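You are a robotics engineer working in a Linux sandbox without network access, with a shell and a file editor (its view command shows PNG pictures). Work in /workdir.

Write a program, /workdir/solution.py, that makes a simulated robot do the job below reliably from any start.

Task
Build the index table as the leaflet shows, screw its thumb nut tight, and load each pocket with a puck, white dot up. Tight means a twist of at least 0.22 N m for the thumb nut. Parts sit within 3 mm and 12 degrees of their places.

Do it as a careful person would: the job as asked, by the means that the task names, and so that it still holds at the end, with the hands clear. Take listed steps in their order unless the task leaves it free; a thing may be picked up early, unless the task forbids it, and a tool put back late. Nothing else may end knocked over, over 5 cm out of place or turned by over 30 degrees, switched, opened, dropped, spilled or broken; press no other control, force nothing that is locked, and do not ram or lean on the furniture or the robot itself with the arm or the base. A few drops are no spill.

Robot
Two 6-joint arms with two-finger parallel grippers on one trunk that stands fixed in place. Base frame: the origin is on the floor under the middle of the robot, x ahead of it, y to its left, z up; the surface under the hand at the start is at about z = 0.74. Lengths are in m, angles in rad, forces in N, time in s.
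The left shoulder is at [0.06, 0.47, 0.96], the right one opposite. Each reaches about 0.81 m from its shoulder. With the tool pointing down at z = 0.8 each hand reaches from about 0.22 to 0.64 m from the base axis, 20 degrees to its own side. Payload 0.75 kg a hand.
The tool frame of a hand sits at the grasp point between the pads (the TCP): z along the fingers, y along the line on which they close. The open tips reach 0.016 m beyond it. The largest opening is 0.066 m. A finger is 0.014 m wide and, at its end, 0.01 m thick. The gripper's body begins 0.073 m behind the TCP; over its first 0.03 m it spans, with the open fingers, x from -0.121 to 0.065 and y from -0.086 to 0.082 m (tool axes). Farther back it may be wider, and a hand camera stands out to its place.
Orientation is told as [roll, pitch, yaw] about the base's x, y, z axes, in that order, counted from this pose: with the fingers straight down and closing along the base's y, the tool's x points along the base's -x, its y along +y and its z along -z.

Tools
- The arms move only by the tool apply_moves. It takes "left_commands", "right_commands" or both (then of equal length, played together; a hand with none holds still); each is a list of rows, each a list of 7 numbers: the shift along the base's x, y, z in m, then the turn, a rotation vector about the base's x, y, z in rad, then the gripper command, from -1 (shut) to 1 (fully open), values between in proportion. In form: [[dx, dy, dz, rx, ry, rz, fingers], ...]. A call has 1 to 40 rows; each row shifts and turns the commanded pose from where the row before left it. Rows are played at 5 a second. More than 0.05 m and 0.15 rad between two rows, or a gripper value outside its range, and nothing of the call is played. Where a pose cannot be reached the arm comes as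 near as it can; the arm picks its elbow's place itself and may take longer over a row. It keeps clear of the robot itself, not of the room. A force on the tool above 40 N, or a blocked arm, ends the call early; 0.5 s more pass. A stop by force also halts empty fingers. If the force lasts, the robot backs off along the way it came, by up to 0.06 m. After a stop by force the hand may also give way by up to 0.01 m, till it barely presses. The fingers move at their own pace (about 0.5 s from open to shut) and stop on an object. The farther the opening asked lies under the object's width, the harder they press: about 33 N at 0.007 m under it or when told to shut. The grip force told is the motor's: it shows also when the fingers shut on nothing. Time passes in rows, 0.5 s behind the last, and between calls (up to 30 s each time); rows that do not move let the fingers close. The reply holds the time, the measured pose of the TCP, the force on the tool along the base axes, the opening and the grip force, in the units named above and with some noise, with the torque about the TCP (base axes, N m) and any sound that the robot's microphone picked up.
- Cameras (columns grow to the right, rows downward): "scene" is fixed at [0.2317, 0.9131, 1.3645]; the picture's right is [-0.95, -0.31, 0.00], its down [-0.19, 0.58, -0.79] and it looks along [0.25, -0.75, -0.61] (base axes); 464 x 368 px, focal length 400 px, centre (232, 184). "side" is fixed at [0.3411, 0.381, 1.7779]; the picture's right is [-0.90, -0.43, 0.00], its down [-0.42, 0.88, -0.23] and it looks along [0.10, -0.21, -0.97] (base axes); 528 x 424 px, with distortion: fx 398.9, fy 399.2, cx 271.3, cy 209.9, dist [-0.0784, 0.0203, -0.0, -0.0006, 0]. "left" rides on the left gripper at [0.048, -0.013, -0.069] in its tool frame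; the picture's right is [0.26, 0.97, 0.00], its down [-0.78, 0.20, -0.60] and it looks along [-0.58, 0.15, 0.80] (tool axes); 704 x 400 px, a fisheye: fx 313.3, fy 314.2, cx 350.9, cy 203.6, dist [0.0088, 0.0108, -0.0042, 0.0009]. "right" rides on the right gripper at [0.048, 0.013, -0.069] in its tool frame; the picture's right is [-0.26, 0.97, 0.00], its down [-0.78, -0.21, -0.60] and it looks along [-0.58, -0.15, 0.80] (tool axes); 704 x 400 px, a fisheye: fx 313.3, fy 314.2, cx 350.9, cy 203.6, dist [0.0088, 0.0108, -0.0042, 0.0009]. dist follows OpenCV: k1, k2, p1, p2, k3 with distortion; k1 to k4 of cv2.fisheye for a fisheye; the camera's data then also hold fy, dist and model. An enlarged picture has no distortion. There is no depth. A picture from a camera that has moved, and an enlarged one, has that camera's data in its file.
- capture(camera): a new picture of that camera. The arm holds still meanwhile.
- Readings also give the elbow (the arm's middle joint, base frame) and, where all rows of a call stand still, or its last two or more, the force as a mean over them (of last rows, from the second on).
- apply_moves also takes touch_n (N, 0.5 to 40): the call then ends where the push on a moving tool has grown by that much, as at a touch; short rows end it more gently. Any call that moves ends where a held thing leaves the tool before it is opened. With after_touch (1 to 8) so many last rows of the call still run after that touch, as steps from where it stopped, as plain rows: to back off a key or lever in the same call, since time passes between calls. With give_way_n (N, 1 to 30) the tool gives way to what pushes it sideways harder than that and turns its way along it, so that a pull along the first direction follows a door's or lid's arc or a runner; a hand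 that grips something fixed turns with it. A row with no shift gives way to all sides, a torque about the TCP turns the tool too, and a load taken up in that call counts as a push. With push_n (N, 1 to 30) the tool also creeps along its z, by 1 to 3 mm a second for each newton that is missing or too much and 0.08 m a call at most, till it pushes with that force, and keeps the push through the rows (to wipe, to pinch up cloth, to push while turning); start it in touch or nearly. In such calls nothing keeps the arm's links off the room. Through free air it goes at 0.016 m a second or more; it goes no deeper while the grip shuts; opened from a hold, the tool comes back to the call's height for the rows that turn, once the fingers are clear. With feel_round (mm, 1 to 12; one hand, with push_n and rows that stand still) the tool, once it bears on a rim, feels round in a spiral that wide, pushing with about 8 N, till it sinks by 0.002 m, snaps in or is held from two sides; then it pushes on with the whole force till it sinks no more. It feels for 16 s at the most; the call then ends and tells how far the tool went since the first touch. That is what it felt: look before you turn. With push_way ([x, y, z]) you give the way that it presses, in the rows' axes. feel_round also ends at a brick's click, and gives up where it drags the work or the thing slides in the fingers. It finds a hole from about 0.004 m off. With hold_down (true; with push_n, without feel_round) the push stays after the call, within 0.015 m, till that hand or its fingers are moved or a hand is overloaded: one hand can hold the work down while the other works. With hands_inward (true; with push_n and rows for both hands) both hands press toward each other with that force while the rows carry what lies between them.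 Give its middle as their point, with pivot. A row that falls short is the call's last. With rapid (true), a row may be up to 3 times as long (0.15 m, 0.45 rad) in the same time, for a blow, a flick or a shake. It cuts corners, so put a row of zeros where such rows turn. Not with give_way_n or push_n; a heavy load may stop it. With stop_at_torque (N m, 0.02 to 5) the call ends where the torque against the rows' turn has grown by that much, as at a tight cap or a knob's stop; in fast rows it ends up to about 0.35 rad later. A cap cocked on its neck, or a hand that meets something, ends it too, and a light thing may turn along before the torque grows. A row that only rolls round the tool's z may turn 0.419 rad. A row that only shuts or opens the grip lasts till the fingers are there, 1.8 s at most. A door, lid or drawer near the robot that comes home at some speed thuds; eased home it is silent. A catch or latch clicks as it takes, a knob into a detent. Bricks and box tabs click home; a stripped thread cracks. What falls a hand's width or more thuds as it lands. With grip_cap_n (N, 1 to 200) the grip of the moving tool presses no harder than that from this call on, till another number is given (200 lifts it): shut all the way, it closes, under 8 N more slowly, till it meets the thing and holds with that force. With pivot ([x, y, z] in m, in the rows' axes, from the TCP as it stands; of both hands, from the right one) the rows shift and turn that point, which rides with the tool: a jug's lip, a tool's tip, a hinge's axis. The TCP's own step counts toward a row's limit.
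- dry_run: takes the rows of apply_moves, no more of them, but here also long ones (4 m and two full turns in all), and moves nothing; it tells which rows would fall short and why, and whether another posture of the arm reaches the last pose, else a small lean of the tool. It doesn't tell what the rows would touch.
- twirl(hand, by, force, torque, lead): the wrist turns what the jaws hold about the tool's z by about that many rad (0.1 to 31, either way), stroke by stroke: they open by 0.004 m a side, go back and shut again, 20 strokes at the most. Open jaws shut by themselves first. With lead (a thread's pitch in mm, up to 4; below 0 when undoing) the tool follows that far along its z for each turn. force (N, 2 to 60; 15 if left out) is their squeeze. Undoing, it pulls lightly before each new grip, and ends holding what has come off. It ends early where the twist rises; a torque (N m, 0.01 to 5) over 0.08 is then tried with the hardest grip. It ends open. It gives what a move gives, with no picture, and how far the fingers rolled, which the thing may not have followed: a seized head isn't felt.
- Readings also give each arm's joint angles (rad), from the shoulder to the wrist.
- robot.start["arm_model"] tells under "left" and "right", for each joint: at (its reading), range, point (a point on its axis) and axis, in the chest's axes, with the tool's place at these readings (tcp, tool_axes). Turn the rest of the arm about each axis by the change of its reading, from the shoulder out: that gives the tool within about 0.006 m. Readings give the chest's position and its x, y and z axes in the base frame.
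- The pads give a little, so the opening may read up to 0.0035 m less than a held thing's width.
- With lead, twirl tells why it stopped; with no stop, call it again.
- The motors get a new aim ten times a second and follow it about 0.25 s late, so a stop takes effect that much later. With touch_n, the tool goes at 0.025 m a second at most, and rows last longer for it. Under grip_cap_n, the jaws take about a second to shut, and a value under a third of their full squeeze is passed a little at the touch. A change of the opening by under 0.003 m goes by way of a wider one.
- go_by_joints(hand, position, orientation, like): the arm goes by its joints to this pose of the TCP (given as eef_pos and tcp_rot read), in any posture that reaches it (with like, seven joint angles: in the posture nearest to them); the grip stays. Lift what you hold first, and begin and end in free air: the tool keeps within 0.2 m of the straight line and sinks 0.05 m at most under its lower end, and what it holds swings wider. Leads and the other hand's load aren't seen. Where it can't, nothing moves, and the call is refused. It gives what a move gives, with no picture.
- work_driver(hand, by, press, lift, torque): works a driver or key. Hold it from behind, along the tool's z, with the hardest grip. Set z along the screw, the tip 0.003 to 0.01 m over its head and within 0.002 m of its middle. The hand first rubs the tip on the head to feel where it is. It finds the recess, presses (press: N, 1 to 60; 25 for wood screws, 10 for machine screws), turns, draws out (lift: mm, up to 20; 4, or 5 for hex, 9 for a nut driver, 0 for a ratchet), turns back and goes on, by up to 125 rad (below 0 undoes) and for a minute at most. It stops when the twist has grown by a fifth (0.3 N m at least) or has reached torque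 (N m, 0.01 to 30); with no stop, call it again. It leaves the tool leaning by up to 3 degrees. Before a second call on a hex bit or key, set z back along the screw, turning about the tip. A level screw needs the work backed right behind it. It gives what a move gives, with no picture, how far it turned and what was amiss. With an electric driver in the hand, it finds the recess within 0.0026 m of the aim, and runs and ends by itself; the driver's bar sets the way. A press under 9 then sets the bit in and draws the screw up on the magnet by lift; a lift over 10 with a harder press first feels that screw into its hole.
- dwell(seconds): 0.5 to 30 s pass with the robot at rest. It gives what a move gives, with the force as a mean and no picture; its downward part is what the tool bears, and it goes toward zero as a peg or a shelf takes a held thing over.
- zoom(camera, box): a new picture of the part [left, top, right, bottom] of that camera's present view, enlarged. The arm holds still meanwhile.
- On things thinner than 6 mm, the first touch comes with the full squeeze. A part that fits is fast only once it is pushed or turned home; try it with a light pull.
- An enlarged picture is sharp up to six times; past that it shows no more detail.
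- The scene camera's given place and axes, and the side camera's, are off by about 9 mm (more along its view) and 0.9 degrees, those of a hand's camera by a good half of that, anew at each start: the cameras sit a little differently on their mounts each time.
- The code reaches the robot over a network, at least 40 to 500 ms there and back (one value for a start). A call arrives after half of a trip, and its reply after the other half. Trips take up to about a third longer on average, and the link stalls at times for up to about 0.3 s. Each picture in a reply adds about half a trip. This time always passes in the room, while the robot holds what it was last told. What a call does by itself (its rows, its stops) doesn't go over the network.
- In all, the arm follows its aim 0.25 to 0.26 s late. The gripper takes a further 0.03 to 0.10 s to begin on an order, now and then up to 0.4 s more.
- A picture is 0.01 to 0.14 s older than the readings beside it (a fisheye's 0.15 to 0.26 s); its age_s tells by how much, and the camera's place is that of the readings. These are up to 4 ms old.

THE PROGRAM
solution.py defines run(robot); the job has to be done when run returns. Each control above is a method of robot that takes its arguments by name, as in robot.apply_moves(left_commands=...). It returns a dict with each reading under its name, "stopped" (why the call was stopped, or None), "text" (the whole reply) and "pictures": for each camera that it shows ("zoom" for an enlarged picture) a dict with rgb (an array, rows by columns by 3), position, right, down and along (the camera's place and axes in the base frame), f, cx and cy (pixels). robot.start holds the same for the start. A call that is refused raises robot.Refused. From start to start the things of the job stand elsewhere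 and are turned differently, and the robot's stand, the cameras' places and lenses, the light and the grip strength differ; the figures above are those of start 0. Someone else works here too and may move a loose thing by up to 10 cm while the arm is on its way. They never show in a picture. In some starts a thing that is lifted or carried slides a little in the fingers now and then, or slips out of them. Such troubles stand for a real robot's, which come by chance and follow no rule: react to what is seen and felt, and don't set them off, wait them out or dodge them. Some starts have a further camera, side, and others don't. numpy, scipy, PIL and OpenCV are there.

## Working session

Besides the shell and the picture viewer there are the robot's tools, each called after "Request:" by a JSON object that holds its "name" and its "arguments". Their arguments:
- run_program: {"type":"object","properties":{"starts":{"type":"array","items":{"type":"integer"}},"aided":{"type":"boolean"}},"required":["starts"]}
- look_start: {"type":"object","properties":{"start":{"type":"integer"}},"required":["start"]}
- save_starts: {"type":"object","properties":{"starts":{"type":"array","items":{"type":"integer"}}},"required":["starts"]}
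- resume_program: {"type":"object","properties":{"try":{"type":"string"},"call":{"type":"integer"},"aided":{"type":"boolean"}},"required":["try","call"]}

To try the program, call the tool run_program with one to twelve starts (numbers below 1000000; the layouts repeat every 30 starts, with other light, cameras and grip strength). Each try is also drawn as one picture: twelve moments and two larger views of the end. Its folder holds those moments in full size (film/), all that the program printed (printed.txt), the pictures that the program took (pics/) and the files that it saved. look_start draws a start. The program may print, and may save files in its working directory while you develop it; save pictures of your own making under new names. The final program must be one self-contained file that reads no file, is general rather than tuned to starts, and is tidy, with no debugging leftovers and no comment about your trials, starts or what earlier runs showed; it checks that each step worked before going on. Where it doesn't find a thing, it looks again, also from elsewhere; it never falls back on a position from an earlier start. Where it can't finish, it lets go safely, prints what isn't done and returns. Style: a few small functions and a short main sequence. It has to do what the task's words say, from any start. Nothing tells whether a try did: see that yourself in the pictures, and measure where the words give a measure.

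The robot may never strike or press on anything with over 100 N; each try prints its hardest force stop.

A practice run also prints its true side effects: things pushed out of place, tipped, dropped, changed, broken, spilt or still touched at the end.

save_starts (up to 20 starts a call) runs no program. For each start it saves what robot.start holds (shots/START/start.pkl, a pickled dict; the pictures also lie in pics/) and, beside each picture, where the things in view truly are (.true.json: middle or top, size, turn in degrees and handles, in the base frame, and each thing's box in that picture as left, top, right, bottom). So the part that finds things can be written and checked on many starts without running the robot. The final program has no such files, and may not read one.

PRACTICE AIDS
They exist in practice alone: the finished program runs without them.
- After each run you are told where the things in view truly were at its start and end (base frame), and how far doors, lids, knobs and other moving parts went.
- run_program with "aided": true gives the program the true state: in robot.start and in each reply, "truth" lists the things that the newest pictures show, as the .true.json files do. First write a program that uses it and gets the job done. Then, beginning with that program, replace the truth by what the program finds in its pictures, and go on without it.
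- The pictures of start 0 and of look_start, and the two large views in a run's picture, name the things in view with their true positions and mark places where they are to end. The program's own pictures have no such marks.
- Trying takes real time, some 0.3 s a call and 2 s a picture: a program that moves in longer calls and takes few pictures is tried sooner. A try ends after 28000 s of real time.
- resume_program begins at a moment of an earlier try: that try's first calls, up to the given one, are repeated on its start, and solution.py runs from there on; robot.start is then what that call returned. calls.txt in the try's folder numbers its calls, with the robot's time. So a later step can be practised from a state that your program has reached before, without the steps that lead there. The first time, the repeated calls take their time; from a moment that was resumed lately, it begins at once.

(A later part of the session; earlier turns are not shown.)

```bash
cd /workdir; cat src/g_calib.py src/h_cell.py src/i_survey.py
```

```text
# ---------------------------------------------------------------- calibration

# Distance, outward and sideways lean, and turn of the hand for the views of the base.
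CALIBRATION_VIEWS = [(0.24, 0, 0, 0), (0.2, 0.1, 0.3, 0.5), (0.2, 0.1, -0.3, -0.5), (0.16, 0.55, 0, 0),
                     (0.17, 0, 0, 1.2), (0.13, 0, 0, 0), (0.17, 0, 0, -1.2), (0.32, 0.3, 0, 0),
                     (0.22, 0.3, 0.35, -0.4), (0.22, 0.3, -0.35, 0.4), (0.26, 0, 0, 0.8), (0.26, 0, 0, -0.8)]


def best_fit(view, shape, guesses, reach, spread, tries=4, masked=True):
    """The best fit (frame in the camera's frame, match, information) from several guesses."""
    fits = [refine([(view, np.eye(4))], shape, frame, frame, spread, masked=masked)
            for frame in slide(view, shape, guesses, reach)[:tries]]
    return max(fits, key=lambda fit: fit[1], default=(guesses[0], 0, np.zeros((6, 6))))


def whitener(information, floor):
    return np.linalg.cholesky(np.linalg.inv(np.linalg.inv(information + np.eye(6)) + np.diag(np.square(floor)))).T


def see_fingers(view):
    """The tool's frame as the camera sees it, from the edges of the open fingers."""
    given = inverse(view.arm.given_mount)
    guesses = [pose(given[:3, 3] * scale, given) for scale in np.arange(0.88, 1.13, 0.02)]
    shape, spread = finger_shape(view.gap), [0.01] * 3 + [0.006] * 3
    fits = [refine([(view, np.eye(4))], shape, frame, pose(frame[:3, 3], given), spread, (10, 6, 4, 3, 2, 1.5), False)
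            for frame in slide(view, shape, guesses, 0.014)[:6]]
    return max(fits, key=lambda fit: fit[1])


def see_base(view, base, reach):
    """The base's frame as the camera sees it, if it is within reach of where it is thought to be."""
    guess = inverse(view.camera()) @ base
    spans = np.linspace(-1, 1, 5) * min(reach / 0.03, 1)
    guesses = [pose(guess[:3, 3] * (1 + 0.08 * a), guess @ spin(0.1 * b)) for a in spans for b in spans]
    spread = [0.02] * 3 + [0.06] * 3
    frame, match, _ = best_fit(view, BASE, guesses, reach, spread)
    frame, marks_match, information = refine([(view, np.eye(4))], MARKS, frame, frame, spread, (3, 2, 1.5, 1))
    return frame, min(match, marks_match), information


def adjust(arms, base, sightings):
    """Fits joint offsets, camera mounts and the base's place to (view, frame, information, is_base) sightings."""
    weights = [whitener(information, [2e-4, 2e-4, 4e-4] + [0.002 if is_base else 0.02] * 3)
               for _, _, information, is_base in sightings]
    spread = np.tile([0.02] * 3 + [0.04] * 3 + [0.005] * 3 + [0.007] * 3, len(arms))

    def errors(x):
        for arm, part in zip(arms, x[3:].reshape(-1, 12)):
            arm.offsets, arm.mount = part[:6], nudged(arm.given_mount, part[6:])
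        place = upright(x[0], x[1], TABLE, x[2])
        seen = [inverse(view.camera()) @ place if is_base else inverse(view.arm.mount) for view, _, _, is_base in sightings]
        return np.concatenate([x[3:] / spread] + [weight @ difference(frame, sighting[1])
                                                  for weight, frame, sighting in zip(weights, seen, sightings)])

    start = np.concatenate([base[:2, 3], [yaw_of(base)]]
                           + [np.r_[arm.offsets, difference(arm.mount, arm.given_mount)] for arm in arms])
    x = least_squares(errors, start, loss='soft_l1', f_scale=2.5, x_scale=1e-3, max_nfev=25).x
    misfits = length(errors(x)[len(spread):].reshape(-1, 6))
    return upright(x[0], x[1], TABLE, x[2]), misfits


def spot_base(cell):
    """Finds the base roughly by its blue housing, and returns the first sighting of it."""
    arm = cell.arms[0]
    for y, x in itertools.product((0.17, 0.32, 0.02), (0.5, 0.42, 0.58)):
        arm.move(arm.view_pose((x, y, TABLE), 0.3))
        for _, point in Plan(arm.capture(), (0.3, 0.75, -0.2, 0.5), 0.03).spots('blue', 0.024, 0.3)[:3]:
            view = arm.zoom(point, 0.14)
            frame, match, information = see_base(view, upright(*point[:2], TABLE, -TURN / 4), 0.03)
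            if match > 0.55:
                found = view.camera() @ frame
                return upright(*found[:2, 3], TABLE, yaw_of(found)), (view, frame, information, True)
    raise Trouble('the base was not found')


def calibrate(cell):
    """Measures each camera against its fingers, then each arm's joint offsets by looking at the base."""
    sightings = []
    for arm in cell.arms:
        cell.use(arm)
        for y in (0.25, 0.1, 0.35):
            arm.move(arm.view_pose((0.42, y * arm.sign - 0.05 * (arm.sign < 0), TABLE), 0.27))
            view = arm.zoom(apply(arm.tool(), 0.005 * UP), 0.06, with_fingers=True)
            frame, match, information = see_fingers(view)
            if match > 0.8:
                break
        arm.mount = inverse(frame)
        sightings.append((view, frame, information, False))
        if cell.base is None:
            cell.base, sighting = spot_base(cell)
            sightings.append(sighting)
        seen = 0
        for distance, outward, sideways, turn in CALIBRATION_VIEWS:
            middle = apply(cell.base, (0.015, 0, 0.012))
            if seen >= 8 or not cell.look_from(arm, arm.view_pose(middle, distance, (outward, sideways), turn)):
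                continue
            view = arm.zoom(middle, 0.115 if seen > 1 else 0.14)
            frame, match, information = see_base(view, cell.base, 0.012 if seen > 2 else 0.035)
            if match > 0.5:
                seen += 1
                sightings.append((view, frame, information, True))
                cell.base, _ = adjust(cell.arms, cell.base, sightings)
        if seen < 4:
            raise Trouble(f'the {arm.side} arm could not be calibrated')
    for k, (view, _, _, is_base) in enumerate(sightings):
        if is_base:
            guess = inverse(view.camera()) @ cell.base
            frame, _, information = refine([(view, np.eye(4))], MARKS, guess, guess, [0.01] * 3 + [0.02] * 3, (3, 2, 1.5, 1))
            sightings[k] = (view, frame, information, True)
    cell.base, misfits = adjust(cell.arms, cell.base, sightings)
    note('calibrated', misfits.round(1))


# ---------------------------------------------------------------- the work cell

def column(x, y, radius, top, bottom=0.0):
    """Points on the top and side of an upright cylinder."""
    levels = [(r, top) for r in np.arange(radius, 0, -0.008)] + [(radius, z) for z in np.arange(top, bottom, -0.008)[1:]]
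    return np.vstack([np.insert(arc(r, (x, y), count=int(r / 0.0008) + 4)[1:], 2, z, 1) for r, z in levels])


def block(x0, x1, y0, y1, top, step=0.007):
    grid = np.meshgrid(np.arange(x0, x1 + step / 2, step), np.arange(y0, y1 + step / 2, step), [top])
    sides = [box(x0, x1, y0, y1, z, step=step)[:, :3] for z in np.arange(top, 0, -step)]
    return np.vstack([np.stack(grid, -1).reshape(-1, 3), *sides])


def sheet(corner, across, along, step=0.015):
    shares = np.meshgrid(*[np.linspace(0, 1, int(length(side) / step) + 2) for side in (across, along)])
    return np.add(corner, np.stack(shares, -1).reshape(-1, 2) @ [across, along])


MOTOR_BULK = np.vstack([block(0.029, 0.072, -0.022, 0.022, 0.04), column(0.05, 0, 0.005, 0.065, 0.04),
                        apply(pose((0.056, 0.022, 0.026), rotation([-TURN / 4, 0, 0])), column(0, 0, 0.0125, 0.056))])
BASE_BULK = np.vstack([block(-0.075, 0.105, -0.07, 0.085, 0.013), column(0, 0, 0.024, 0.037), MOTOR_BULK])
PEGS = [(0, 0, 0.027), (-0.0675, 0, 0.022), (-0.135, 0, 0.022)]
BOARD_BULK = np.vstack([block(-0.167, 0.032, -0.035, 0.035, 0.007), *[column(x, y, 0.014, top) for x, y, top in PEGS]])
# Room that is left to the leaflet behind the base and to the binders on its left.
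BACKDROP = np.vstack([sheet((-0.25, 0.185, 0), (0.5, 0, 0), (0, 0.16, 0.28)), sheet((-0.49, 0.03, 0), (0, 0.4, 0), (0, 0, 0.33))])


def outside(*excesses):
    """How far points lie outside a box, given how far they lie beyond each pair of its faces."""
    return functools.reduce(np.maximum, excesses)


def hand_clearance(tool, gap, points):
    """How far the hand stays from the table and from points; the fingers pass over what is lower than their tips."""
    tips = apply(tool, [(a, b * gap / 2, 0.0151) for a in (-0.002, 0.008) for b in (-1, 1)])[:, 2].min()
    lowest = apply(tool, HAND_CORNERS)[:, 2].min() - TABLE
    x, y, z = local = tool[:3, :3].T @ points.T - (tool[:3, 3] @ tool[:3, :3])[:, None]
    near = (x > -0.15) & (x < 0.1) & (abs(y) < 0.115)
    behind = local.compress(near & (z < -0.035), 1)
    body = np.maximum(HAND_BOXES[..., :1] - behind, behind - HAND_BOXES[..., 1:]).max(1)
    x, y, z = local.compress(near & (points[:, 2] > tips - 0.0005), 1)
    back, y = 0.0151 - z, abs(y) - gap / 2
    finger = outside(-0.003 - 0.36 * back - x, x - 0.009 - 0.22 * back, -y, y - 0.004 - 0.38 * back, abs(back - 0.045) - 0.045)
    return min(body.min(initial=0.03), finger.min(initial=1) + 0.004, lowest, 1 if tips > TABLE - 0.001 else -1) - 0.004


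def part_clearance(kind, frame, points):
    x, y, z = apply(inverse(frame), points).T
    return min(outside(np.hypot(x - a, y) - radius, abs(z - height / 2) - height / 2).min(initial=frame[2, 3] - TABLE)
               for a, radius, height in kind.bulk)


def sight_clearance(eye, point, points):
    """How far the line of sight to a point stays from the points that are higher."""
    offsets = points[points[:, 2] > point[2]] - point
    return np.sqrt(abs((offsets ** 2).sum(1) - (offsets @ unit(eye - point)) ** 2).min(initial=1))


def bulk_of(kind, frame):
    """Points on a part and on the room under it."""
    under = TABLE - frame[2, 3] if tilt_of(frame) < 0.1 and kind is not PUCK else 0
    return apply(frame, np.vstack([column(x, 0, radius, height, under) for x, radius, height in kind.bulk]))


class Cell:
    """The two arms and what is known of the things on the table. The hold is the held thing's frame in the hand."""

    def __init__(self, robot):
        self.arms = [Arm(robot, 'left'), Arm(robot, 'right')]
        self.base, self.board, self.things = None, None, []
        self.working, self.held, self.hold = None, None, None
        self.mishaps = []

    def all(self, kind, fitted=None):
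        return [thing for thing in self.things if thing.kind is kind and fitted in (None, thing.fitted)]

    def obstacles(self, *without):
        fixtures = ((self.base, BASE_BULK), (self.base, BACKDROP), (self.board, BOARD_BULK))
        return np.vstack([np.zeros((0, 3)), *[apply(frame, bulk) for frame, bulk in fixtures if frame is not None],
                          *[bulk_of(thing.kind, thing.frame) for thing in self.things if thing not in without]])

    def use(self, arm):
        """Parks the other arm, so that this one has the table to itself."""
        if self.working is not arm:
            self.park(self.arms[arm is self.arms[0]])
            self.working = arm

    def park(self, arm):
        self.go(arm, pose((0.27, 0.52 * arm.sign, 1.07), facing(0, 0)))

    def room(self, arm, tool, points):
        """How far the hand and what it holds stay from points."""
        load = part_clearance(self.held.kind, tool @ self.hold, points) if self.held else 1
        return min(hand_clearance(tool, arm.gap, points), load)

    def way_to(self, arm, goal):
        """Corners of a clear way: up, across and down."""
        start, points = arm.tool(), self.obstacles(self.held)
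        floor = max(start[2, 3], goal[2, 3], TABLE + (0.1 if self.board is not None else 0.17))
        best, most = None, 0
        for height in (0, *np.arange(floor, floor + 0.17, 0.02)):
            ends = [arm.lifted(tool, height) for tool in (start, goal)]
            tools = arm.line(*ends, pace=0.015)
            if (height or min(start[2, 3], goal[2, 3]) > TABLE + 0.17) and all(arm.reaches(tool, 0.6) for tool in tools):
                room = min(self.room(arm, tool, points) for tool in tools)
                if room > most + 0.001:
                    best, most = [*ends, goal], room
                if room > 0.02:
                    break
        return best

    def go(self, arm, goal, optional=False):
        corners = self.way_to(arm, goal)
        if corners is None and not optional:
            raise Trouble(f'no clear way for the {arm.side} arm')
        if corners:
            arm.move(*corners)
        return corners is not None

    def look_from(self, arm, tool):
        """Takes an empty hand to a viewpoint and opens it, if there is room."""
        if tool is None or hand_clearance(tool, OPEN, self.obstacles()) < 0.01:
            return False
        self.use(arm)
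        if not self.go(arm, tool, optional=True):
            return False
        if arm.opening < OPEN:
            arm.grip(OPEN)
        return True

    def look_at(self, point, distance, turn=0.0):
        """Points the better placed hand at a point and returns its arm, or None if there is no room."""
        arm = min(self.arms, key=lambda a: length(a.shoulder - point) - 0.08 * (a is self.working))
        for farther in (0, 0.04, 0.08, 0.15):
            if self.look_from(arm, arm.view_pose(point, distance + farther, turn=turn)):
                return arm
        return None


# ---------------------------------------------------------------- surveying

# Colour, radius and least strength of the spots by which the kinds are found.
SPOTS = [('red', 0.08, 0.4, [DISC]), ('green', 0.026, 0.25, [CRANK]), ('yellow', 0.026, 0.15, [CROSS]),
         ('blue', 0.017, 0.15, [WASHER]), ('red', 0.015, 0.08, [BEARING]), ('black', 0.018, 0.2, [PUCK, NUT, SLEEVE])]
SURE_MATCH, FAIR_MATCH = 0.72, 0.55


def missing(cell):
    return [kind for kind in KINDS if len(cell.all(kind)) < kind.count]


def wanted(cell, kinds, point):
    """Whether a spot may be a missing part, rather than the leaflet, the housing, a peg or a known part of that colour."""
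    x, y, _ = apply(inverse(cell.base), point)
    if abs(x) < 0.26 and y > 0.205 or WASHER in kinds and np.hypot(x, y) < 0.035 and point[2] < TABLE + 0.05:
        return False
    if cell.board is not None and SPINDLE not in kinds and length((apply(cell.board, PEGS) - point)[:, :2]).min() < 0.018:
        return False
    known = any(thing.kind in kinds and length(thing.frame[:2, 3] - point[:2]) < thing.kind.radius + 0.008
                for thing in cell.things)
    return not known and bool(set(kinds) & set(missing(cell)))


def inspect(cell, arm, kinds, point, least):
    """Enlarges a spot and adds the part that is there; returns how well it matches."""
    if kinds == [SPINDLE]:
        return inspect_board(cell, arm, point, least)
    view = arm.zoom(point, max(kind.radius for kind in kinds) + 0.022)
    kind, frame, match = identify(view, kinds, point)
    if 0.2 < match < SURE_MATCH:
        tilted, tilted_match = fit_tilted(view, kind, frame)
        if tilted_match > match + 0.1:
            frame, match = tilted, tilted_match - 0.05
    note('inspect', kind.name, round(match, 2), frame[:3, 3], round(tilt_of(frame), 2))
    if match > least and wanted(cell, [kind], frame[:3, 3]):
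        cell.things.append(Thing(kind, frame))
    return match


def inspect_board(cell, arm, point, least):
    """Measures the peg board whose middle is near a point, and adds the spindle in its socket."""
    view = arm.zoom(point + 0.02 * UP, 0.17)
    guesses = [upright(*point[:2], TABLE, yaw) @ pose((0.0675, 0, 0)) for yaw in np.arange(0, TURN, 0.06)]
    frame, match = fit_part(view, BOARD, guesses, 0.025, [0.02, 0.02, 0.001, 0.003, 0.003, 0.1])
    note('board', round(match, 2), frame[:3, 3], yaw_of(frame))
    if match > least - 0.1:
        cell.board = upright(*frame[:2, 3], TABLE, yaw_of(frame))
        cell.things.append(Thing(SPINDLE, raised(cell.board, SOCKET_FLOOR)))
    return match


def spots_in(cell, view, bounds):
    """For the missing kinds, (kinds, spots) on the table and on the fitted disc; spots behind known things count less."""
    plans, points = [Plan(view, bounds, SPOT_HEIGHT)], cell.obstacles()
    for disc in cell.all(DISC, True):
        x, y, z = disc.frame[:3, 3]
        plans.append(Plan(view, (x - 0.12, x + 0.12, y - 0.12, y + 0.12), z - TABLE + 0.008 + SPOT_HEIGHT))
    if SPINDLE in missing(cell):
        yield [SPINDLE], plans[0].boards()[:2]
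    for colour, radius, least, kinds in SPOTS:
        if set(kinds) & set(missing(cell)):
            spots = [(strength * (1 if sight_clearance(view.camera()[:3, 3], point, points) > 0.006 else 0.3), point)
                     for plan in plans for strength, point in plan.spots(colour, radius, least)]
            yield kinds, sorted(spots, key=lambda spot: -spot[0])


def scan(cell, arm, bounds, doubts):
    """Takes a picture and inspects its spots; those that stay in doubt are listed as (match, kinds, point)."""
    for kinds, spots in spots_in(cell, arm.capture(), bounds):
        failures = 0
        for strength, point in spots:
            tried = sum(others == kinds and length(point - place) < 0.015 for _, others, place in doubts)
            if wanted(cell, kinds, point):
                fresh = tried < 2 and failures < (1 if SPINDLE in kinds else 3)
                match = inspect(cell, arm, kinds, point, SURE_MATCH) if fresh else 0.3 * strength
                failures += fresh and match < SURE_MATCH
                doubts.append((match, kinds, point))


def lookouts(cell, area, turn):
    """A few (arm, tool pose) pairs from which the points of an area are seen."""
    options, unseen, points = [], np.ones(len(area), bool), cell.obstacles()
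    for arm in cell.arms:
        view = View(arm, arm.lens)
        clear = cv2.erode(view.beside_fingers(OPEN), np.ones((45, 45)), borderValue=0)
        for reach, bearing, sway in itertools.product((0.3, 0.4, 0.5, 0.58), np.arange(-1.2, 0.9, 0.2), (-0.6, 0, 0.6)):
            point = np.r_[arm.shoulder[:2], TABLE] + apply(spin(bearing * arm.sign), (reach, 0, 0))
            tool = arm.view_pose(point, 0.27, turn=turn + sway) if point[0] > 0.25 else None
            if tool is not None and hand_clearance(tool, OPEN, points) > 0.02:
                camera = tool @ arm.mount
                seen = view.sample(clear, view.project(apply(inverse(camera), area))[None])[0] > 0
                options.append((arm, tool, seen & (unit(camera[:3, 3] - area)[:, 2] > 0.7)))
    chosen = []
    while True:
        arm, tool, seen = max(options, key=lambda option: (option[2] & unseen).sum())
        if (seen & unseen).sum() < 3:
            return sorted(chosen, key=lambda lookout: lookout[0] is not cell.working)
        chosen.append((arm, tool))
        unseen &= ~seen


def table_points(cell, step):
    """Points on the part of the table where things stand."""
    return sheet((*(cell.base[:2, 3] - (0.23, 0.54)), TABLE), (0.46, 0, 0), (0, 1.0, 0), step)


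def survey(cell, near=None, turn=0.0):
    """Looks for the missing parts, round a point or all over the table; then looks closely at doubtful spots."""
    area, doubts, visited = table_points(cell, 0.025), [], []
    bounds = (area[0, 0] - 0.1, area[-1, 0] + 0.05, area[0, 1] - 0.1, area[-1, 1] + 0.1)
    if near is not None:
        area = area[np.argsort(length(area[:, :2] - near[:2]))[:100]]
    for arm, tool in lookouts(cell, area, turn):
        if missing(cell) and cell.look_from(arm, tool):
            scan(cell, arm, bounds, doubts)
    for _, kinds, point in sorted(doubts, key=lambda doubt: -doubt[0]):
        if wanted(cell, kinds, point) and len(visited) < 8 and all(length(point - other) > 0.015 for other in visited):
            arm = cell.look_at(point, 0.2 if SPINDLE in kinds else 0.12, turn)
            if arm:
                visited.append(point)
                inspect(cell, arm, kinds, point, FAIR_MATCH)


def search(cell):
    """Surveys the table, from other viewpoints each time, while something is missing."""
    for turn in (0, 0.3, -0.3):
        if missing(cell):
            survey(cell, turn=turn)
```

```bash
cd /workdir; cat src/j_grips.py src/k_handling.py
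```

```text
# ---------------------------------------------------------------- choosing grips

GRIP_POINT = np.array([0.003, 0, 0.011])
LEANS = (-0.3, -0.15, 0, 0.1, 0.2, 0.3, 0.4, 0.5, 0.6, 0.7, 0.78, 0.85, 0.92, 1.0)
AZIMUTHS = np.arange(36) * TURN / 36
PLAY = 0.012
LIFT = 0.035
RELAY_COST = 1.8


@dataclass
class Seat:
    """Where a part goes. Gates are the heights over it at which the part has to find its way in."""
    frame: np.ndarray
    gates: tuple = ()
    drop: float = 0.0    # the fingers cannot follow the part over this last stretch
    threaded: bool = False

    @property
    def entry(self):
        return max(self.gates, default=0.0)


@dataclass
class Leg:
    """One way of moving a thing: the tool's frame on the thing, and where the thing ends."""
    cost: float
    arm: Arm
    hand: np.ndarray
    seat: Seat


def hand_on(kind, azimuth, lean):
    """The tool's frame in the frame of a part that it grips.

    An upright hand has the nut on its roll axis. A hand that leans far grips higher, to clear what lies under it.
    """
    tool = facing(azimuth, lean) @ pose(-GRIP_POINT * [kind is not NUT or lean != 0, 1, 1])
    tips = kind.tips + (lean > 0.75) * min(0.005, 0.45 * (kind.height - kind.tips))
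    return raised(tool, tips - apply(tool, FINGER[:2])[:, 2].min())


def hover(tool, share=1.0):
    """A pose back from a grip, from which the part is seen."""
    return raised(tool @ pose(-0.03 * share * UP), 0.025 * share)


def awkwardness(cell, arm, kind, tool, top, points, rise):
    """The cost of holding a part, whose top is given, from a tool pose and of lifting it; infinite if it cannot be done."""
    if not (arm.reaches(tool) and arm.reaches(raised(tool, rise), 0.594)):
        return np.inf
    room = 1
    for other in (tool, hover(tool, 0.4), hover(tool), raised(tool, rise / 2)):
        room = min(room, hand_clearance(other, kind.width + PLAY, points))
        if room < -0.005:
            return np.inf
    others = points[(points[:, 2] > top[2]) & (length(points[:, :2] - top[:2]) > 0.012)]
    sight = min(sight_clearance((other @ arm.mount)[:3, 3], top, others) for other in (raised(tool, 0.01), hover(tool)))
    mishaps = sum(who is arm and apart(tool, where) < 0.03 and length(difference(tool, where)[3:]) < 0.5
                  for who, where in cell.mishaps)
    q, stretch = backward(arm.shoulder, tool), length(wrist_of(tool) - arm.shoulder)
    return (1.5 * (np.pi - tilt_of(tool)) + 0.1 * abs(q[5]) + 0.2 * abs(q[3]) + 8 * max(stretch - 0.56, 0)
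            + 2 * max(1 - room / 0.012, 0) ** 2 + (room < 0) * (5 - 500 * room) + 2 * max(1 - sight / 0.015, 0) + 1.5 * mishaps)


def grip_costs(cell, kind, frame, points, rise=LIFT):
    """How awkward it is to hold a part at a frame and to lift it from there, by arm, lean and azimuth."""
    frame = raised(frame, max(TABLE - frame[2, 3], 0))
    points, top = points[length(points[:, :2] - frame[:2, 3]) < 0.27], apply(frame, kind.height * UP)
    costs = np.full((len(cell.arms), len(LEANS), len(AZIMUTHS)), np.inf)
    for (n, lean), (k, azimuth) in itertools.product(enumerate(LEANS), enumerate(AZIMUTHS)):
        off_flats = abs(wrap(azimuth, TURN / 4)) if kind is SPINDLE else 0
        if off_flats < 0.55:
            tool = frame @ hand_on(kind, azimuth, lean)
            costs[:, n, k] = [awkwardness(cell, arm, kind, tool, top, points, rise) + 20 * off_flats for arm in cell.arms]
    return costs


def stroke_costs(costs):
    """From the costs of grips, those of the best clockwise strokes that start with them."""
    worst = np.maximum.accumulate([np.roll(costs, k, axis=2) for k in range(len(AZIMUTHS) - 3)])
    return np.min([worst[k] + 20 / k - 0.6 for k in range(3, len(worst))], 0)


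def symmetries(kind):
    """The turns, in azimuth steps, after which a part fits its seat as well."""
    return range(0, len(AZIMUTHS), round(kind.period / AZIMUTHS[1]) or 1)


def best_leg(arms, kind, pick, place, seat, turns):
    total = np.stack([pick + np.roll(place, -turn, axis=2) for turn in turns])
    t, a, n, k = np.unravel_index(total.argmin(), total.shape)
    turned = replace(seat, frame=seat.frame @ spin(AZIMUTHS[turns[t]]))
    return Leg(total.min(), arms[a], hand_on(kind, AZIMUTHS[k], LEANS[n]), turned)


def free_places(cell, thing, points):
    """Clear places on the table: some that both arms reach, and some near the thing."""
    grid = table_points(cell, 0.015)
    grid = grid[grid[:, 0] > 0.28]
    room = KDTree(points[:, :2]).query(grid[:, :2])[0] - thing.kind.radius
    usable = (room > 0.02) & (length(grid[:, :2] - cell.base[:2, 3]) > 0.18)
    grid, crowding = grid[usable], 3 * np.maximum(0.05 - room[usable], 0)
    spans = np.array([length(grid[:, :2] - arm.shoulder[:2]) for arm in cell.arms])
    near = length(grid[:, :2] - thing.frame[:2, 3]) + 3 * np.maximum(spans.min(0) - 0.54, 0)
    places = []
    for score in (spans.max(0) + crowding, spans.max(0) + crowding, spans.max(0) + crowding, near + crowding):
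        fresh = [k for k in np.argsort(score) if all(length(grid[k] - place) > 0.04 for place in places)]
        places += [grid[k] for k in fresh[:1]]
    return [pose(place) for place in places]


def plan_move(cell, thing, seat):
    """The first leg of the handiest way to the seat: straight there, or to a free place for a new grip."""
    arms, kind, points = cell.arms, thing.kind, cell.obstacles(thing)
    pick = grip_costs(cell, kind, thing.frame, points)
    place = grip_costs(cell, kind, raised(seat.frame, seat.drop), points, seat.entry + 0.012)
    place = (stroke_costs(place) if seat.threaded else place) + 4 * np.square(LEANS)[:, None] * (kind is not SPINDLE)
    best = best_leg(arms, kind, pick, place, seat, symmetries(kind))
    least, relay = best.cost, RELAY_COST * (3 if kind is SPINDLE else 1)
    for frame in free_places(cell, thing, points) if least > relay + place.min() else ():
        between = grip_costs(cell, kind, frame, points)
        for turn in range(len(AZIMUTHS)):
            first = best_leg(arms, kind, pick, between, Seat(frame), [turn])
            second = best_leg(arms, kind, np.roll(between, -turn, axis=2), place, seat, symmetries(kind))
            if first.cost + second.cost + relay < least:
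                best, least = first, first.cost + second.cost + relay
    note('plan', kind.name, best.arm.side, 'cost', round(best.cost, 2), round(least, 2), 'lean', round(np.pi - tilt_of(best.hand), 2), best.seat.frame[:3, 3])
    return best if np.isfinite(least) else None


def cheapest(legs):
    return min((leg for leg in legs if np.isfinite(leg.cost)), key=lambda leg: leg.cost, default=None)


def plan_aside(cell, thing):
    """The handiest leg to any free place."""
    kind, points = thing.kind, cell.obstacles(thing)
    pick = grip_costs(cell, kind, thing.frame, points)
    return cheapest(best_leg(cell.arms, kind, pick, grip_costs(cell, kind, frame, points), Seat(frame), range(len(AZIMUTHS)))
                    for frame in free_places(cell, thing, points))


def plan_rest(cell, arm):
    """The handiest leg that takes the held thing, as it is held, to a free place; the spindle to its socket."""
    kind, points, hand = cell.held.kind, cell.obstacles(cell.held), inverse(cell.hold)
    seats = [Seat(frame) for frame in free_places(cell, cell.held, points)]
    seats += [Seat(raised(cell.board, SOCKET_FLOOR), (0.02,))] * (kind is SPINDLE)
    seats = [replace(seat, frame=seat.frame @ spin(yaw)) for seat in seats for yaw in AZIMUTHS]
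    costs = [awkwardness(cell, arm, kind, raised(seat.frame, 0.002) @ hand, apply(seat.frame, kind.height * UP), points, LIFT)
             for seat in seats]
    return cheapest(Leg(cost - len(seat.gates), arm, hand, seat) for cost, seat in zip(costs, seats))


def plan_stroke(cell, nut, seat):
    """The grip from which the nut is best turned."""
    costs = stroke_costs(grip_costs(cell, NUT, nut.frame, cell.obstacles(nut), 0.01))
    leg = best_leg(cell.arms, NUT, costs, np.zeros_like(costs), seat, [0])
    note('stroke plan', leg.arm.side, round(leg.cost, 2), round(np.pi - tilt_of(leg.hand), 2))
    if not np.isfinite(leg.cost):
        raise Trouble('no hand can turn the nut')
    return leg


# ---------------------------------------------------------------- picking and placing

# Offsets, along and across the way that a pressed part skids, that are tried where it does not find its way in.
RETRY_OFFSETS = np.array([(-0.5, 0), (-0.5, 0), (-1.3, 1.4), (-1.3, -1.4), (1.2, 0), (-2.6, 0)]) / 1000
FIRM_PUSH = 5.5


def zoom_on(arm, kind, frame, margin=0.014):
    return arm.zoom(apply(frame, kind.height / 2 * UP), max(kind.radius, kind.height / 2) + margin)


def measure(arm, kind, frame, heights=(0,)):
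    """The frame of a part that should be near the given one, or None."""
    view = zoom_on(arm, kind, frame)
    guesses = [raised(frame, z) @ spin(yaw) for z in heights for yaw in ((-0.1, 0, 0.1) if kind.period else (0,))]
    found, match = fit_part(view, kind, guesses, 0.015, [0.01, 0.01, 0.004, 0.04, 0.04, 0.2])
    note('measure', kind.name, round(match, 2), difference(found, frame) * 1e3)
    return found if match > FAIR_MATCH - 0.07 else None


def look_for(cell, kind, frame, heights=(0,)):
    """Goes to measure a part from above, from a second side too if need be."""
    for turn in (0, 0.8):
        arm = cell.look_at(apply(frame, (np.mean(heights) + kind.height / 2) * UP), 0.095 + 0.75 * kind.radius, turn)
        found = measure(arm, kind, frame, heights) if arm else None
        if found is not None:
            return found
    return None


def holding(arm, kind):
    return arm.opening == 0 and abs(arm.gap - kind.width) < 0.0045


def fit_held(view, camera, kind, prior, scope):
    """Fits of a held part near the prior; between the fingers it can slide and swing but not move across."""
    pivot, yaws = (kind.tips + 0.004) * UP, (-0.07, 0, 0.07) if kind.period and kind is not SPINDLE else (0,)
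    guesses = [pose(pivot + scope * z * UP) @ pitch(scope * tilt) @ pose(-pivot) @ prior @ spin(scope * yaw)
               for z in (-0.006, -0.003, 0, 0.003) for tilt in (-0.2, -0.1, 0, 0.1, 0.2) for yaw in yaws]
    slid = slide(view, kind.shape, [inverse(camera) @ guess for guess in guesses], 0.008 * scope)[:3]
    spread = [0.004 * scope, 0.0004, 0.004 * scope, 0.015, 0.15 * scope, 0.2 if len(yaws) > 1 else 0.002]
    return [refine([(view, camera)], kind.shape, start, prior, spread, (10, 6, 4, 3, 2, 1.5), pivot=pivot)
            for start in [prior] + [camera @ frame for frame in slid]]


def measure_held(cell, arm):
    """Measures how the held thing sits in the hand; tells whether it was seen."""
    kind, hold = cell.held.kind, cell.hold
    if not holding(arm, kind):
        raise Trouble(f'the {kind.name} is not in the hand')
    view = zoom_on(arm, kind, arm.tool() @ hold)
    level = pose(hold[:3, 3] * [1, 0, 1], pitch(np.arctan2(hold[0, 2], hold[2, 2])))
    camera, yaw = inverse(level) @ arm.mount, yaw_of(inverse(level) @ hold)
    prior = spin(yaw - wrap(yaw, kind.period) if kind is SPINDLE and arm.gap < kind.width else yaw)
    fits = fit_held(view, camera, kind, prior, 1)
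    if max(fit[1] for fit in fits) < FAIR_MATCH:
        fits += fit_held(view, camera, kind, prior, 2.5)
    frame, match, _ = max(fits, key=lambda fit: fit[1])
    note('held', kind.name, [round(fit[1], 2) for fit in fits], difference(frame, prior) * 1e3, 'gap', arm.gap)
    if match > 0.45:
        cell.hold = level @ frame
    return match > 0.45


def approach(cell, arm, thing, hand):
    """Hovers over a thing and measures it; tells whether it stands as was thought."""
    cell.use(arm)
    cell.go(arm, hover(thing.frame @ hand))
    arm.grip(thing.kind.width + PLAY)
    found = measure(arm, thing.kind, thing.frame, (-0.004, 0, 0.004))
    if found is None:
        raise Trouble(f'the {thing.kind.name} is no longer where it was')
    shift, thing.frame = difference(found, thing.frame), found
    if tilt_of(found) < 0.025:
        thing.frame = upright(*found[:3, 3], yaw_of(found))
    return length(shift[:3]) < 0.007 and length(shift[3:]) < 0.12


def descend(arm, kind, tool):
    """Takes the open fingers down round a part."""
    arm.move(hover(tool, 0.4), pace=0.015)
    arm.settle(hover(tool, 0.4), 0.0015, 0.003)
    arm.move(tool, pace=0.006)
    error = arm.settle(tool, 0.001, 0.0009)
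    note('pick', kind.name, error * 1e3)
    if length(error[:3]) > 0.004:
        raise Trouble(f'the hand does not get down to the {kind.name}')


def close_on(arm, kind):
    arm.grip(0)
    if not holding(arm, kind):
        raise Trouble(f'the {kind.name} was not gripped')


def withdraw(arm, kind):
    """Opens the fingers and takes them back to where the part is seen."""
    arm.grip(kind.width + PLAY)
    tool = raised(arm.tool(), 0.02)
    arm.move(tool, arm.lifted(hover(tool, 0.7), 0), pace=0.01, touching=True)


def pick_up(cell, arm, thing, hand):
    descend(arm, thing.kind, thing.frame @ hand)
    close_on(arm, thing.kind)
    cell.held, cell.hold, thing.fitted = thing, inverse(arm.tool()) @ thing.frame, False
    arm.move(raised(arm.tool(), LIFT), pace=0.01, touching=True)
    measure_held(cell, arm)


def aligned(frame, kind, like):
    """The frame, turned by one of the part's symmetries to be most like another."""
    turn = yaw_of(inverse(frame) @ like)
    return frame @ spin(turn - wrap(turn, kind.period) if kind.period else turn)


def height_over(cell, arm, frame):
    return (arm.tool() @ cell.hold)[2, 3] - frame[2, 3]


def check_hold(cell, arm, goal, rise):
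    """Makes sure that the thing, as it now sits in the hand, can still be lowered to the goal from a height."""
    tool = raised(goal, 0.002) @ inverse(cell.hold)
    if not arm.reaches(raised(tool, rise), 0.602) or hand_clearance(tool, arm.gap, cell.obstacles(cell.held)) < -0.004:
        raise Trouble(f'the {cell.held.kind.name} has turned in the hand')


def enter(cell, arm, gate, depth):
    """Dips the held thing into a gate and rubs it round where it is held up; tells whether it got that deep."""
    for overshoot in (0.0065, 0.0095, 0.0125, 0.0155):
        before = height_over(cell, arm, gate)
        arm.dip(before + overshoot, overshoot > 0.007)
        height, push = height_over(cell, arm, gate), arm.push()
        note('  dip', overshoot, difference(arm.tool() @ cell.hold, gate) * 1e3, arm.reply[arm.side + '_contact_force'])
        if height > -depth and (push > FIRM_PUSH - 2 or before - height < 0.0008 and height < 0.0015):
            arm.rub()
            note('  rub', difference(arm.tool() @ cell.hold, gate) * 1e3, arm.reply[arm.side + '_contact_force'])
        if height_over(cell, arm, gate) < -depth:
            return True
        if min(push, arm.push()) > FIRM_PUSH:
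            break
    return False


def pass_gate(cell, arm, gate, end, depth, across):
    """Takes the held thing that deep through a gate, lifting it and aiming anew where it is held up."""
    kind = cell.held.kind
    for attempt, offset in enumerate(RETRY_OFFSETS):
        goal = pose(apply(spin(arm.skid(cell.hold[:3, 3])), (*offset, 0))) @ gate
        arm.move(raised(goal, 0.005) @ inverse(cell.hold), pace=0.006, touching=height_over(cell, arm, gate) < 0.003)
        if not measure_held(cell, arm) and attempt > 1:
            raise Trouble(f'the {kind.name} is not seen in the hand')
        check_hold(cell, arm, end, gate[2, 3] - end[2, 3])
        arm.line_up(goal @ inverse(cell.hold), cell.hold[:3, 3], 0.005, across)
        if enter(cell, arm, gate, depth):
            return
    raise Trouble(f'the {kind.name} does not go in')


def sink(cell, arm, goal):
    """Lowers the held thing until it bears on its seat, rubbing it round where it is held up."""
    for force in (1.5, 3, 4.5):
        arm.move(goal @ inverse(cell.hold), pace=0.006, touching=True, force=force)
        note('  sink', force, difference(arm.tool() @ cell.hold, goal) * 1e3, arm.reply[arm.side + '_contact_force'])
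        if force > 1.5 and height_over(cell, arm, goal) > 0.0012:
            arm.rub()
        if height_over(cell, arm, goal) < 0.0012 or force > 1.5 and arm.push() > 1.6 * FIRM_PUSH:
            break
    height = height_over(cell, arm, goal)
    arm.relax()
    if height > 0.0012:
        measure_held(cell, arm)
        if height_over(cell, arm, goal) > 0.003:
            raise Trouble(f'the {cell.held.kind.name} does not go down')


def lower(cell, arm, leg):
    """Carries the held thing over its seat and lowers it; returns the seat's frame as the thing is turned."""
    kind, seat = cell.held.kind, leg.seat
    goal = aligned(seat.frame, kind, seat.frame @ leg.hand @ cell.hold)
    end = raised(goal, seat.drop)
    check_hold(cell, arm, end, seat.entry + 0.012)
    cell.go(arm, raised(goal, seat.entry + 0.012) @ inverse(cell.hold))
    for gate in seat.gates:
        depth = min(0.004, gate - seat.drop - 0.0015 * (1 + seat.threaded))
        pass_gate(cell, arm, raised(goal, gate), end, depth, 0.0005 if gate == seat.gates[-1] else 0.001)
    if not seat.gates:
        measure_held(cell, arm)
    sink(cell, arm, end)
    return goal


def put_down(cell, arm, leg):
    """Seats the held thing, lets go and measures where it is."""
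    thing = cell.held
    goal = lower(cell, arm, leg)
    if leg.seat.threaded:
        start_thread(cell, arm, goal)
    thing.frame, cell.held = goal, None
    withdraw(arm, thing.kind)
    found = measure(arm, thing.kind, goal, (0, 0.004, 0.008))
    if found is None:
        raise Trouble(f'the {thing.kind.name} is not seen where it was put')
    thing.frame = found


def sits(thing, seat):
    error = difference(thing.frame, aligned(seat.frame, thing.kind, thing.frame))
    travel = (NUT_ON_THREAD - NUT_SEATED) * seat.threaded
    return (length(error[:2]) < 0.004 and -0.004 - travel < error[2] < 0.0028
            and length(error[3:5]) < 0.08 and abs(error[5]) < 0.17)


def on_table(thing):
    return thing.frame[2, 3] < TABLE + 0.007 and tilt_of(thing.frame) < 0.1


def lay_down(cell, arm):
    """Puts what the hand still holds on a free place; tells whether it is known to stand there."""
    for _ in range(3):
        leg = plan_rest(cell, arm) if cell.held and arm.gap > 0.004 else None
        if leg:
            try:
                put_down(cell, arm, leg)
                return True
            except Trouble as trouble:
                print(trouble)
                cell.mishaps.append((arm, leg.seat.frame @ leg.hand))
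    return False


def recover(cell, thing, leg):
    """After a mishap: lays down what the hand still holds, or else frees the hand and looks for the thing."""
    arm, kind, seat = leg.arm, thing.kind, leg.seat
    cell.mishaps.append((arm, (seat.frame if cell.held else thing.frame) @ leg.hand))
    if lay_down(cell, arm):
        return
    last = arm.tool() @ cell.hold if cell.held else thing.frame
    cell.held = None
    cell.things.remove(thing)
    if cell.working is arm:
        arm.grip(min(max(arm.gap, kind.width) + PLAY, OPEN))
        arm.move(arm.lifted(raised(arm.tool(), 0.02), TABLE + 0.1), pace=0.015, touching=True)
    heights = np.arange(-0.005 * seat.threaded, seat.entry + 0.005, 0.005)
    found = look_for(cell, kind, seat.frame, heights) if apart(last, seat.frame) < 0.03 else None
    if found is None:
        survey(cell, last[:3, 3])
    else:
        cell.things.append(Thing(kind, found))


def move_thing(cell, thing, leg):
    """Tries one leg. Afterwards the hand is empty, and the thing's frame is where it was last seen."""
    try:
        if approach(cell, leg.arm, thing, leg.hand):
            pick_up(cell, leg.arm, thing, leg.hand)
            put_down(cell, leg.arm, leg)
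    except Trouble as trouble:
        print(trouble)
        recover(cell, thing, leg)


def set_aside(cell, thing):
    """Moves a thing to a free place, if a hand can; tells whether it has left its place."""
    start = thing.frame
    for _ in range(3):
        leg = plan_aside(cell, thing)
        if leg is None:
            break
        move_thing(cell, thing, leg)
        if thing not in cell.things or apart(thing.frame, start) > 0.03:
            return True
    return False


def look_again(cell, thing):
    found = look_for(cell, thing.kind, thing.frame, (-0.004, 0, 0.004))
    if found is None:
        cell.things.remove(thing)
    else:
        thing.frame = found


def unblock(cell, thing):
    """Where no hand gets at a thing: sets a loose neighbour aside, or else measures the thing again."""
    near = [other for other in cell.things if other is not thing and not other.fitted
            and other.kind is not SPINDLE and apart(other.frame, thing.frame) < other.kind.radius + 0.08]
    if not any(set_aside(cell, other) for other in sorted(near, key=lambda other: apart(other.frame, thing.frame))):
        look_again(cell, thing)


def find(cell, kind, seat):
    """The loose part of a kind that is nearest to its seat."""
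    if not cell.all(kind, False):
        search(cell)
    if not cell.all(kind, False):
        raise Trouble(f'no {kind.name} was found')
    return min(cell.all(kind, False), key=lambda thing: apart(thing.frame, seat.frame))


def fit(cell, kind, seat):
    """Brings a part of a kind to its seat, by way of the table where it needs a new grip, and returns it."""
    cell.mishaps = []
    for _ in range(10):
        thing = find(cell, kind, seat)
        if length(thing.frame[:3, 3] - seat.frame[:3, 3]) < 0.015 and not sits(thing, seat):
            look_again(cell, thing)
        if thing not in cell.things:
            continue
        if sits(thing, seat):
            if not seat.threaded:
                thing.frame, thing.fitted = upright(*seat.frame[:3, 3], yaw_of(thing.frame)), True
            return thing
        leg = plan_move(cell, thing, seat)
        if leg is None:
            unblock(cell, thing)
        else:
            move_thing(cell, thing, leg)
    raise Trouble(f'the {kind.name} is not fitted')


def clear_hands(cell):
    """Lays down what is held, opens both hands and takes them away from the work."""
    for arm in sorted(cell.arms, key=lambda arm: arm is not cell.working):
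        try:
            lay_down(cell, arm)
            cell.held = None
            arm.grip(min(arm.gap + PLAY, OPEN))
            cell.park(arm)
        except Trouble as trouble:
            print(trouble)
```

```bash
cd /workdir; cat src/l_nut.py src/z_main.py; cat dev/hook.py
```

```text
# ---------------------------------------------------------------- the thumb nut

NUT_PITCH = 0.00125
THREAD_STIFFNESS = 0.5    # N m for each rad, once the nut bears on the washer
TIGHT_TWIST = 0.48        # well over the 0.22 N m asked, as the joint's friction is in the reading
MOST_TURNS = 9
INDEX_PLAY = 0.11         # how far tightening leaves the disc turned in the play of the cross


def about(axis, angle):
    return axis @ spin(angle) @ inverse(axis)


def orbit(arm, axis, tool, angle, **options):
    """Swings the hand from a pose round an upright axis."""
    pace = 0.13 if tilt_of(tool) > np.pi - 0.06 else 0.085
    steps = np.linspace(0, angle, int(abs(angle) / pace) + 2)[1:]
    arm.drive([arm.joints_for(about(axis, step) @ tool) for step in steps], touching=True, **options)


def swing_room(cell, arm, axis):
    """How far the hand can swing clockwise round an upright axis."""
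    points = cell.obstacles(*cell.all(NUT))
    for angle in np.arange(0, TURN, 0.1):
        tool = about(axis, -angle - 0.1) @ arm.tool()
        if not arm.reaches(tool, 0.594) or hand_clearance(tool, NUT.width + PLAY, points) < 0:
            break
    return angle


def start_thread(cell, arm, axis):
    """Turns the held nut by one stroke under a light push, so that its thread takes; back again if it strays."""
    tool, angle = arm.tool(), swing_room(cell, arm, axis)
    orbit(arm, axis, tool, -angle, force=2.0)
    arm.relax()
    measure_held(cell, arm)
    note('thread', angle, difference(arm.tool() @ cell.hold, axis) * 1e3)
    if apart(arm.tool() @ cell.hold, axis) > 0.0025:
        orbit(arm, axis, about(axis, -angle) @ tool, angle + 0.2)
        raise Trouble('the nut has missed its thread')


def stroke(cell, arm, axis, twists):
    """Turns the gripped nut as far as the hand can swing or until it is tight; lists the twists, returns the angle."""
    tool, room, angle = arm.tool(), swing_room(cell, arm, axis), 0.0
    while angle < room and min(twists[-2:]) < TIGHT_TWIST:
        step = min(np.clip((TIGHT_TWIST - twists[-1]) / THREAD_STIFFNESS, 0.08, 0.6), room - angle + 0.01)
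        orbit(arm, axis, about(axis, -angle) @ tool, -step, force=1.0, rest=False)
        angle += step
        if not holding(arm, NUT):
            raise Trouble('the fingers have slipped off the nut')
        twists.append(arm.twist())
    note('stroke', round(angle, 2), [float(t) for t in twists[-12:]], arm.gap, difference(arm.tool(), about(axis, -angle) @ tool) * 1e3)
    arm.relax()
    return angle


def screw_down(cell, nut, arm, hand):
    """Turns the nut stroke by stroke until it is tight, and then the whole stack back into the middle of its play."""
    approach(cell, arm, nut, hand)
    top, turned, twists = upright(*nut.frame[:3, 3], yaw_of(nut.frame)), 0.0, [0.0]
    descend(arm, NUT, top @ hand)
    while turned < MOST_TURNS * TURN:
        nut.frame = raised(top, max(-NUT_PITCH * turned / TURN, TABLE + NUT_SEATED - top[2, 3]))
        arm.settle(nut.frame @ hand, 0.001, 0.002)
        close_on(arm, NUT)
        angle = stroke(cell, arm, nut.frame, twists)
        turned += angle
        if min(twists[-2:]) >= TIGHT_TWIST:
            orbit(arm, nut.frame, arm.tool(), INDEX_PLAY)
            arm.relax()
            return withdraw(arm, NUT)
        arm.grip(NUT.width + PLAY)
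        orbit(arm, nut.frame, about(nut.frame, -angle) @ nut.frame @ hand, angle)
    raise Trouble('the nut does not get tight')


def tighten(cell, seat):
    """Puts the nut on its thread and screws it tight."""
    for _ in range(3):
        nut = fit(cell, NUT, seat)
        leg = plan_stroke(cell, nut, seat)
        try:
            screw_down(cell, nut, leg.arm, leg.hand)
            found = look_for(cell, NUT, nut.frame, (-0.004, 0, 0.004))
            if found is not None and abs(found[2, 3] - TABLE - NUT_SEATED) < 0.003:
                nut.frame, nut.fitted = raised(seat.frame, NUT_SEATED - NUT_ON_THREAD), True
                return
        except Trouble as trouble:
            print(trouble)
            recover(cell, nut, leg)
    raise Trouble('the nut is not tight on the washer')


# ---------------------------------------------------------------- the job

# For each part in the leaflet's order: its place along the base's x, its height and turn, and its gates' heights.
STACK = [(BEARING, 0, 0.030, 0, [0.037]), (SPINDLE, 0, 0.017, TURN / 8, [0.041]), (CRANK, 0.05, 0.040, 0, [0.065]),
         (CROSS, 0, 0.045, TURN / 8, [0.128, 0.1085]), (SLEEVE, 0, 0.067, 0, [0.128, 0.1085]),
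         (DISC, 0, 0.083, TURN / 8, [0.128, 0.1085]), (WASHER, 0, 0.111, 0, [0.128]), (NUT, 0, NUT_ON_THREAD, 0, [0.128])]
POCKET_FLOOR, POCKET_DEPTH = 0.004, 0.008


def stack_seats(base):
    return {kind: Seat(base @ upright(x, 0, z, yaw), tuple(np.subtract(gates, z)), 0.003 * (kind is BEARING), kind is NUT)
            for kind, x, z, yaw, gates in STACK}


def make_room(cell, seats):
    """Sets aside the parts that lie on something, and those that the growing stack would hem in."""
    for k, kind in list(enumerate(KINDS))[2:]:
        earlier = [thing for thing in cell.things if thing.kind in KINDS[:k]]
        stack = np.vstack([bulk_of(other, seats[other].frame) for other in KINDS[:k]])
        for thing in cell.all(kind):
            now, later = (grip_costs(cell, kind, thing.frame, points).min()
                          for points in (cell.obstacles(thing), np.vstack([cell.obstacles(thing, *earlier), stack])))
            note('room', kind.name, round(now, 2), round(later, 2), round(thing.frame[2, 3] - TABLE, 4), round(tilt_of(thing.frame), 2))
            if later > now + 1.2 or not on_table(thing):
                set_aside(cell, thing)


def load_pocket(cell, number):
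    """Measures the disc and puts a puck into one of its pockets."""
    disc = cell.all(DISC)[0]
    found = look_for(cell, DISC, disc.frame)
    if found is None:
        raise Trouble('the disc is not seen')
    disc.frame = upright(*found[:2, 3], disc.frame[2, 3], yaw_of(found))
    fit(cell, PUCK, Seat(pose(apply(disc.frame @ spin(number * TURN / 4), (*POCKET, POCKET_FLOOR))), (POCKET_DEPTH,)))


def build(cell, steps):
    """Does the steps and strikes each off the list when it is done."""
    calibrate(cell)
    search(cell)
    checkpoint(cell, 'surveyed')
    seats = stack_seats(cell.base)
    make_room(cell, seats)
    checkpoint(cell, 'room')
    while steps:
        if steps[0] is PUCK:
            load_pocket(cell, len(steps))
        elif steps[0] is NUT:
            tighten(cell, seats[NUT])
        else:
            fit(cell, steps[0], seats[steps[0]])
        checkpoint(cell, steps[0].name)
        steps.pop(0)


def run(robot):
    cell, steps = Cell(robot), [kind for kind in KINDS for _ in range(kind.count)]
    try:
        build(cell, steps)
    except Exception as trouble:
        print(f'Stopped, because {trouble}. Not done:', ', '.join(kind.name for kind in steps))
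    clear_hands(cell)
"""development wrapper: logs calls and views, keeps checkpoints"""
import glob, pickle, sys, time, os, io, contextlib, traceback
def note(*a): print('[%d]'%CALLS[0],*a,flush=True)
for f in sorted(glob.glob('/workdir/src/[a-z]_*.py')): exec(compile(open(f).read(),f,'exec'))
np.set_printoptions(precision=1,suppress=True,linewidth=170,formatter={'float':lambda v:('%.4f'%v if 0<abs(v)<1 and FINE[0] else '%.1f'%v)})
FINE=[True]
def _fmt(a):
    if isinstance(a,np.ndarray) and a.dtype.kind=='f' and a.ndim==1:
        return '['+' '.join(('%.1f' if len(a)==6 else '%.4f')%v for v in a)+']'
    if isinstance(a,list) and a and isinstance(a[0],float): return '['+' '.join('%.2f'%v for v in a)+']'
    return a
def note(*a): print('[%d]'%CALLS[0],*map(_fmt,a),flush=True)
LOG=[]; REPLIES=[]; CALLS=[0]; CKPT={}; CELL_=[None]; T0=time.time()
class Spy:
    def __init__(s,robot): s.r=robot; s.start=robot.start; s.Refused=robot.Refused; s.time=0
    def __getattr__(s,name):
        f=getattr(s.r,name)
        def call(**k):
            if time.time()-T0>LIMIT[0]: raise RuntimeError('dev time limit')
            r=f(**k); CALLS[0]+=1; s.time=r.get('time_s',s.time); s.last=r
            if r.get('stopped') or 'sound' in r or any(w in r.get('text','') for w in ('thud','click','crack')): note('!!',r.get('stopped'),r.get('sound'),[l for l in r.get('text','').split('\n') if any(w in l for w in ('thud','click','crack','sound'))])
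            if 'left_finger_gap' in r: REPLIES.append((CALLS[0],name,{a:b for a,b in r.items() if a not in('pictures','text','truth')},{a:b for a,b in k.items()}))
            if 'truth' in r: s.truth=r['truth']
            return r
        return call
_picture=Arm.picture
def picture(self,take,**o):
    n=CALLS[0]; v=_picture(self,take,**o)
    RETAKES[0]+=CALLS[0]-n-1
    v.call=CALLS[0]; c=CELL_[0]
    LOG.append(dict(call=CALLS[0],side=self.side,gap=self.gap,offsets=self.offsets.copy(),mount=self.mount.copy(),who=[sys._getframe(k).f_code.co_name for k in (2,3,4)],tag=TAG[0],lens={k:x for k,x in v.lens.items() if k!='rgb'},png=cv2.imencode('.jpg',v.rgb,[cv2.IMWRITE_JPEG_QUALITY,97])[1],
        held=c and c.held and c.held.kind.name,hold=c and c.hold,things=c and [(t.kind.name,t.frame,t.fitted) for t in c.things]))
    return v
LIMIT=[7000]; TAG=['']; RETAKES=[0]
Arm.picture=picture
def state(cell):
    return dict(calls=CALLS[0],base=cell.base,board=cell.board,things=[(t.kind.name,t.frame,t.fitted) for t in cell.things],
        working=cell.working and cell.arms.index(cell.working),held=cell.held and cell.things.index(cell.held),hold=cell.hold,
        arms=[{k:v for k,v in a.__dict__.items() if k not in('robot','reply')} for a in cell.arms],cal=[(a.offsets,a.mount) for a in cell.arms])
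def checkpoint(cell,name):
    CKPT[CALLS[0]]=pickle.loads(pickle.dumps(state(cell))); note('== checkpoint',name,'real %.0f s'%(time.time()-T0),'cpu %.0f s'%time.process_time(),'sim %.0f s'%cell.arms[0].robot.time)
def restore(robot,run,call):
    s=pickle.load(open(sorted(glob.glob(f'/workdir/runs/{run}*'))[-1]+'/ckpt.pkl','rb'))[call]
    cell=Cell.__new__(Cell); KN={k.name:k for k in KINDS}; cell.arms=[]
    for d in s['arms']:
        a=Arm.__new__(Arm); a.__dict__.update(d); a.robot=robot; cell.arms.append(a)
    cell.base,cell.board,cell.hold=s['base'],s['board'],s['hold']; cell.things=[Thing(KN[n],f,x) for n,f,x in s['things']]
    cell.working=None if s['working'] is None else cell.arms[s['working']]; cell.held=None if s['held'] is None else cell.things[s['held']]
    cell.mishaps=[]; CALLS[0]=call; return cell
def session(robot,body,resume=None):
    robot=Spy(robot); cell=restore(robot,*resume) if resume else Cell(robot); CELL_[0]=cell
    with open('notes.txt','w') as f, contextlib.redirect_stdout(f):
        try: body(cell)
        except Exception: print(traceback.format_exc())
        finally:
            checkpoint(cell,'end'); pickle.dump((LOG,state(cell)),open('log.pkl','wb')); pickle.dump(REPLIES,open('replies.pkl','wb')); pickle.dump(CKPT,open('ckpt.pkl','wb'))
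def whole(robot,resume=None,first=0):
    """the whole job, or from a checkpoint on (first = number of steps done)"""
    def body(cell):
        global calibrate,search,make_room
        steps=[k for k in KINDS for _ in range(k.count)][max(first,0):]
        if resume:
            calibrate=lambda c:None; real=search
            def search(c):
                global search; search=real
            if first>=0: make_room=lambda *a:None
        try: build(cell,steps)
        except Trouble as t: print('NOT DONE',t,[k.name for k in steps])
        clear_hands(cell); print('FINISHED',not steps)
    session(robot,body,resume)
```

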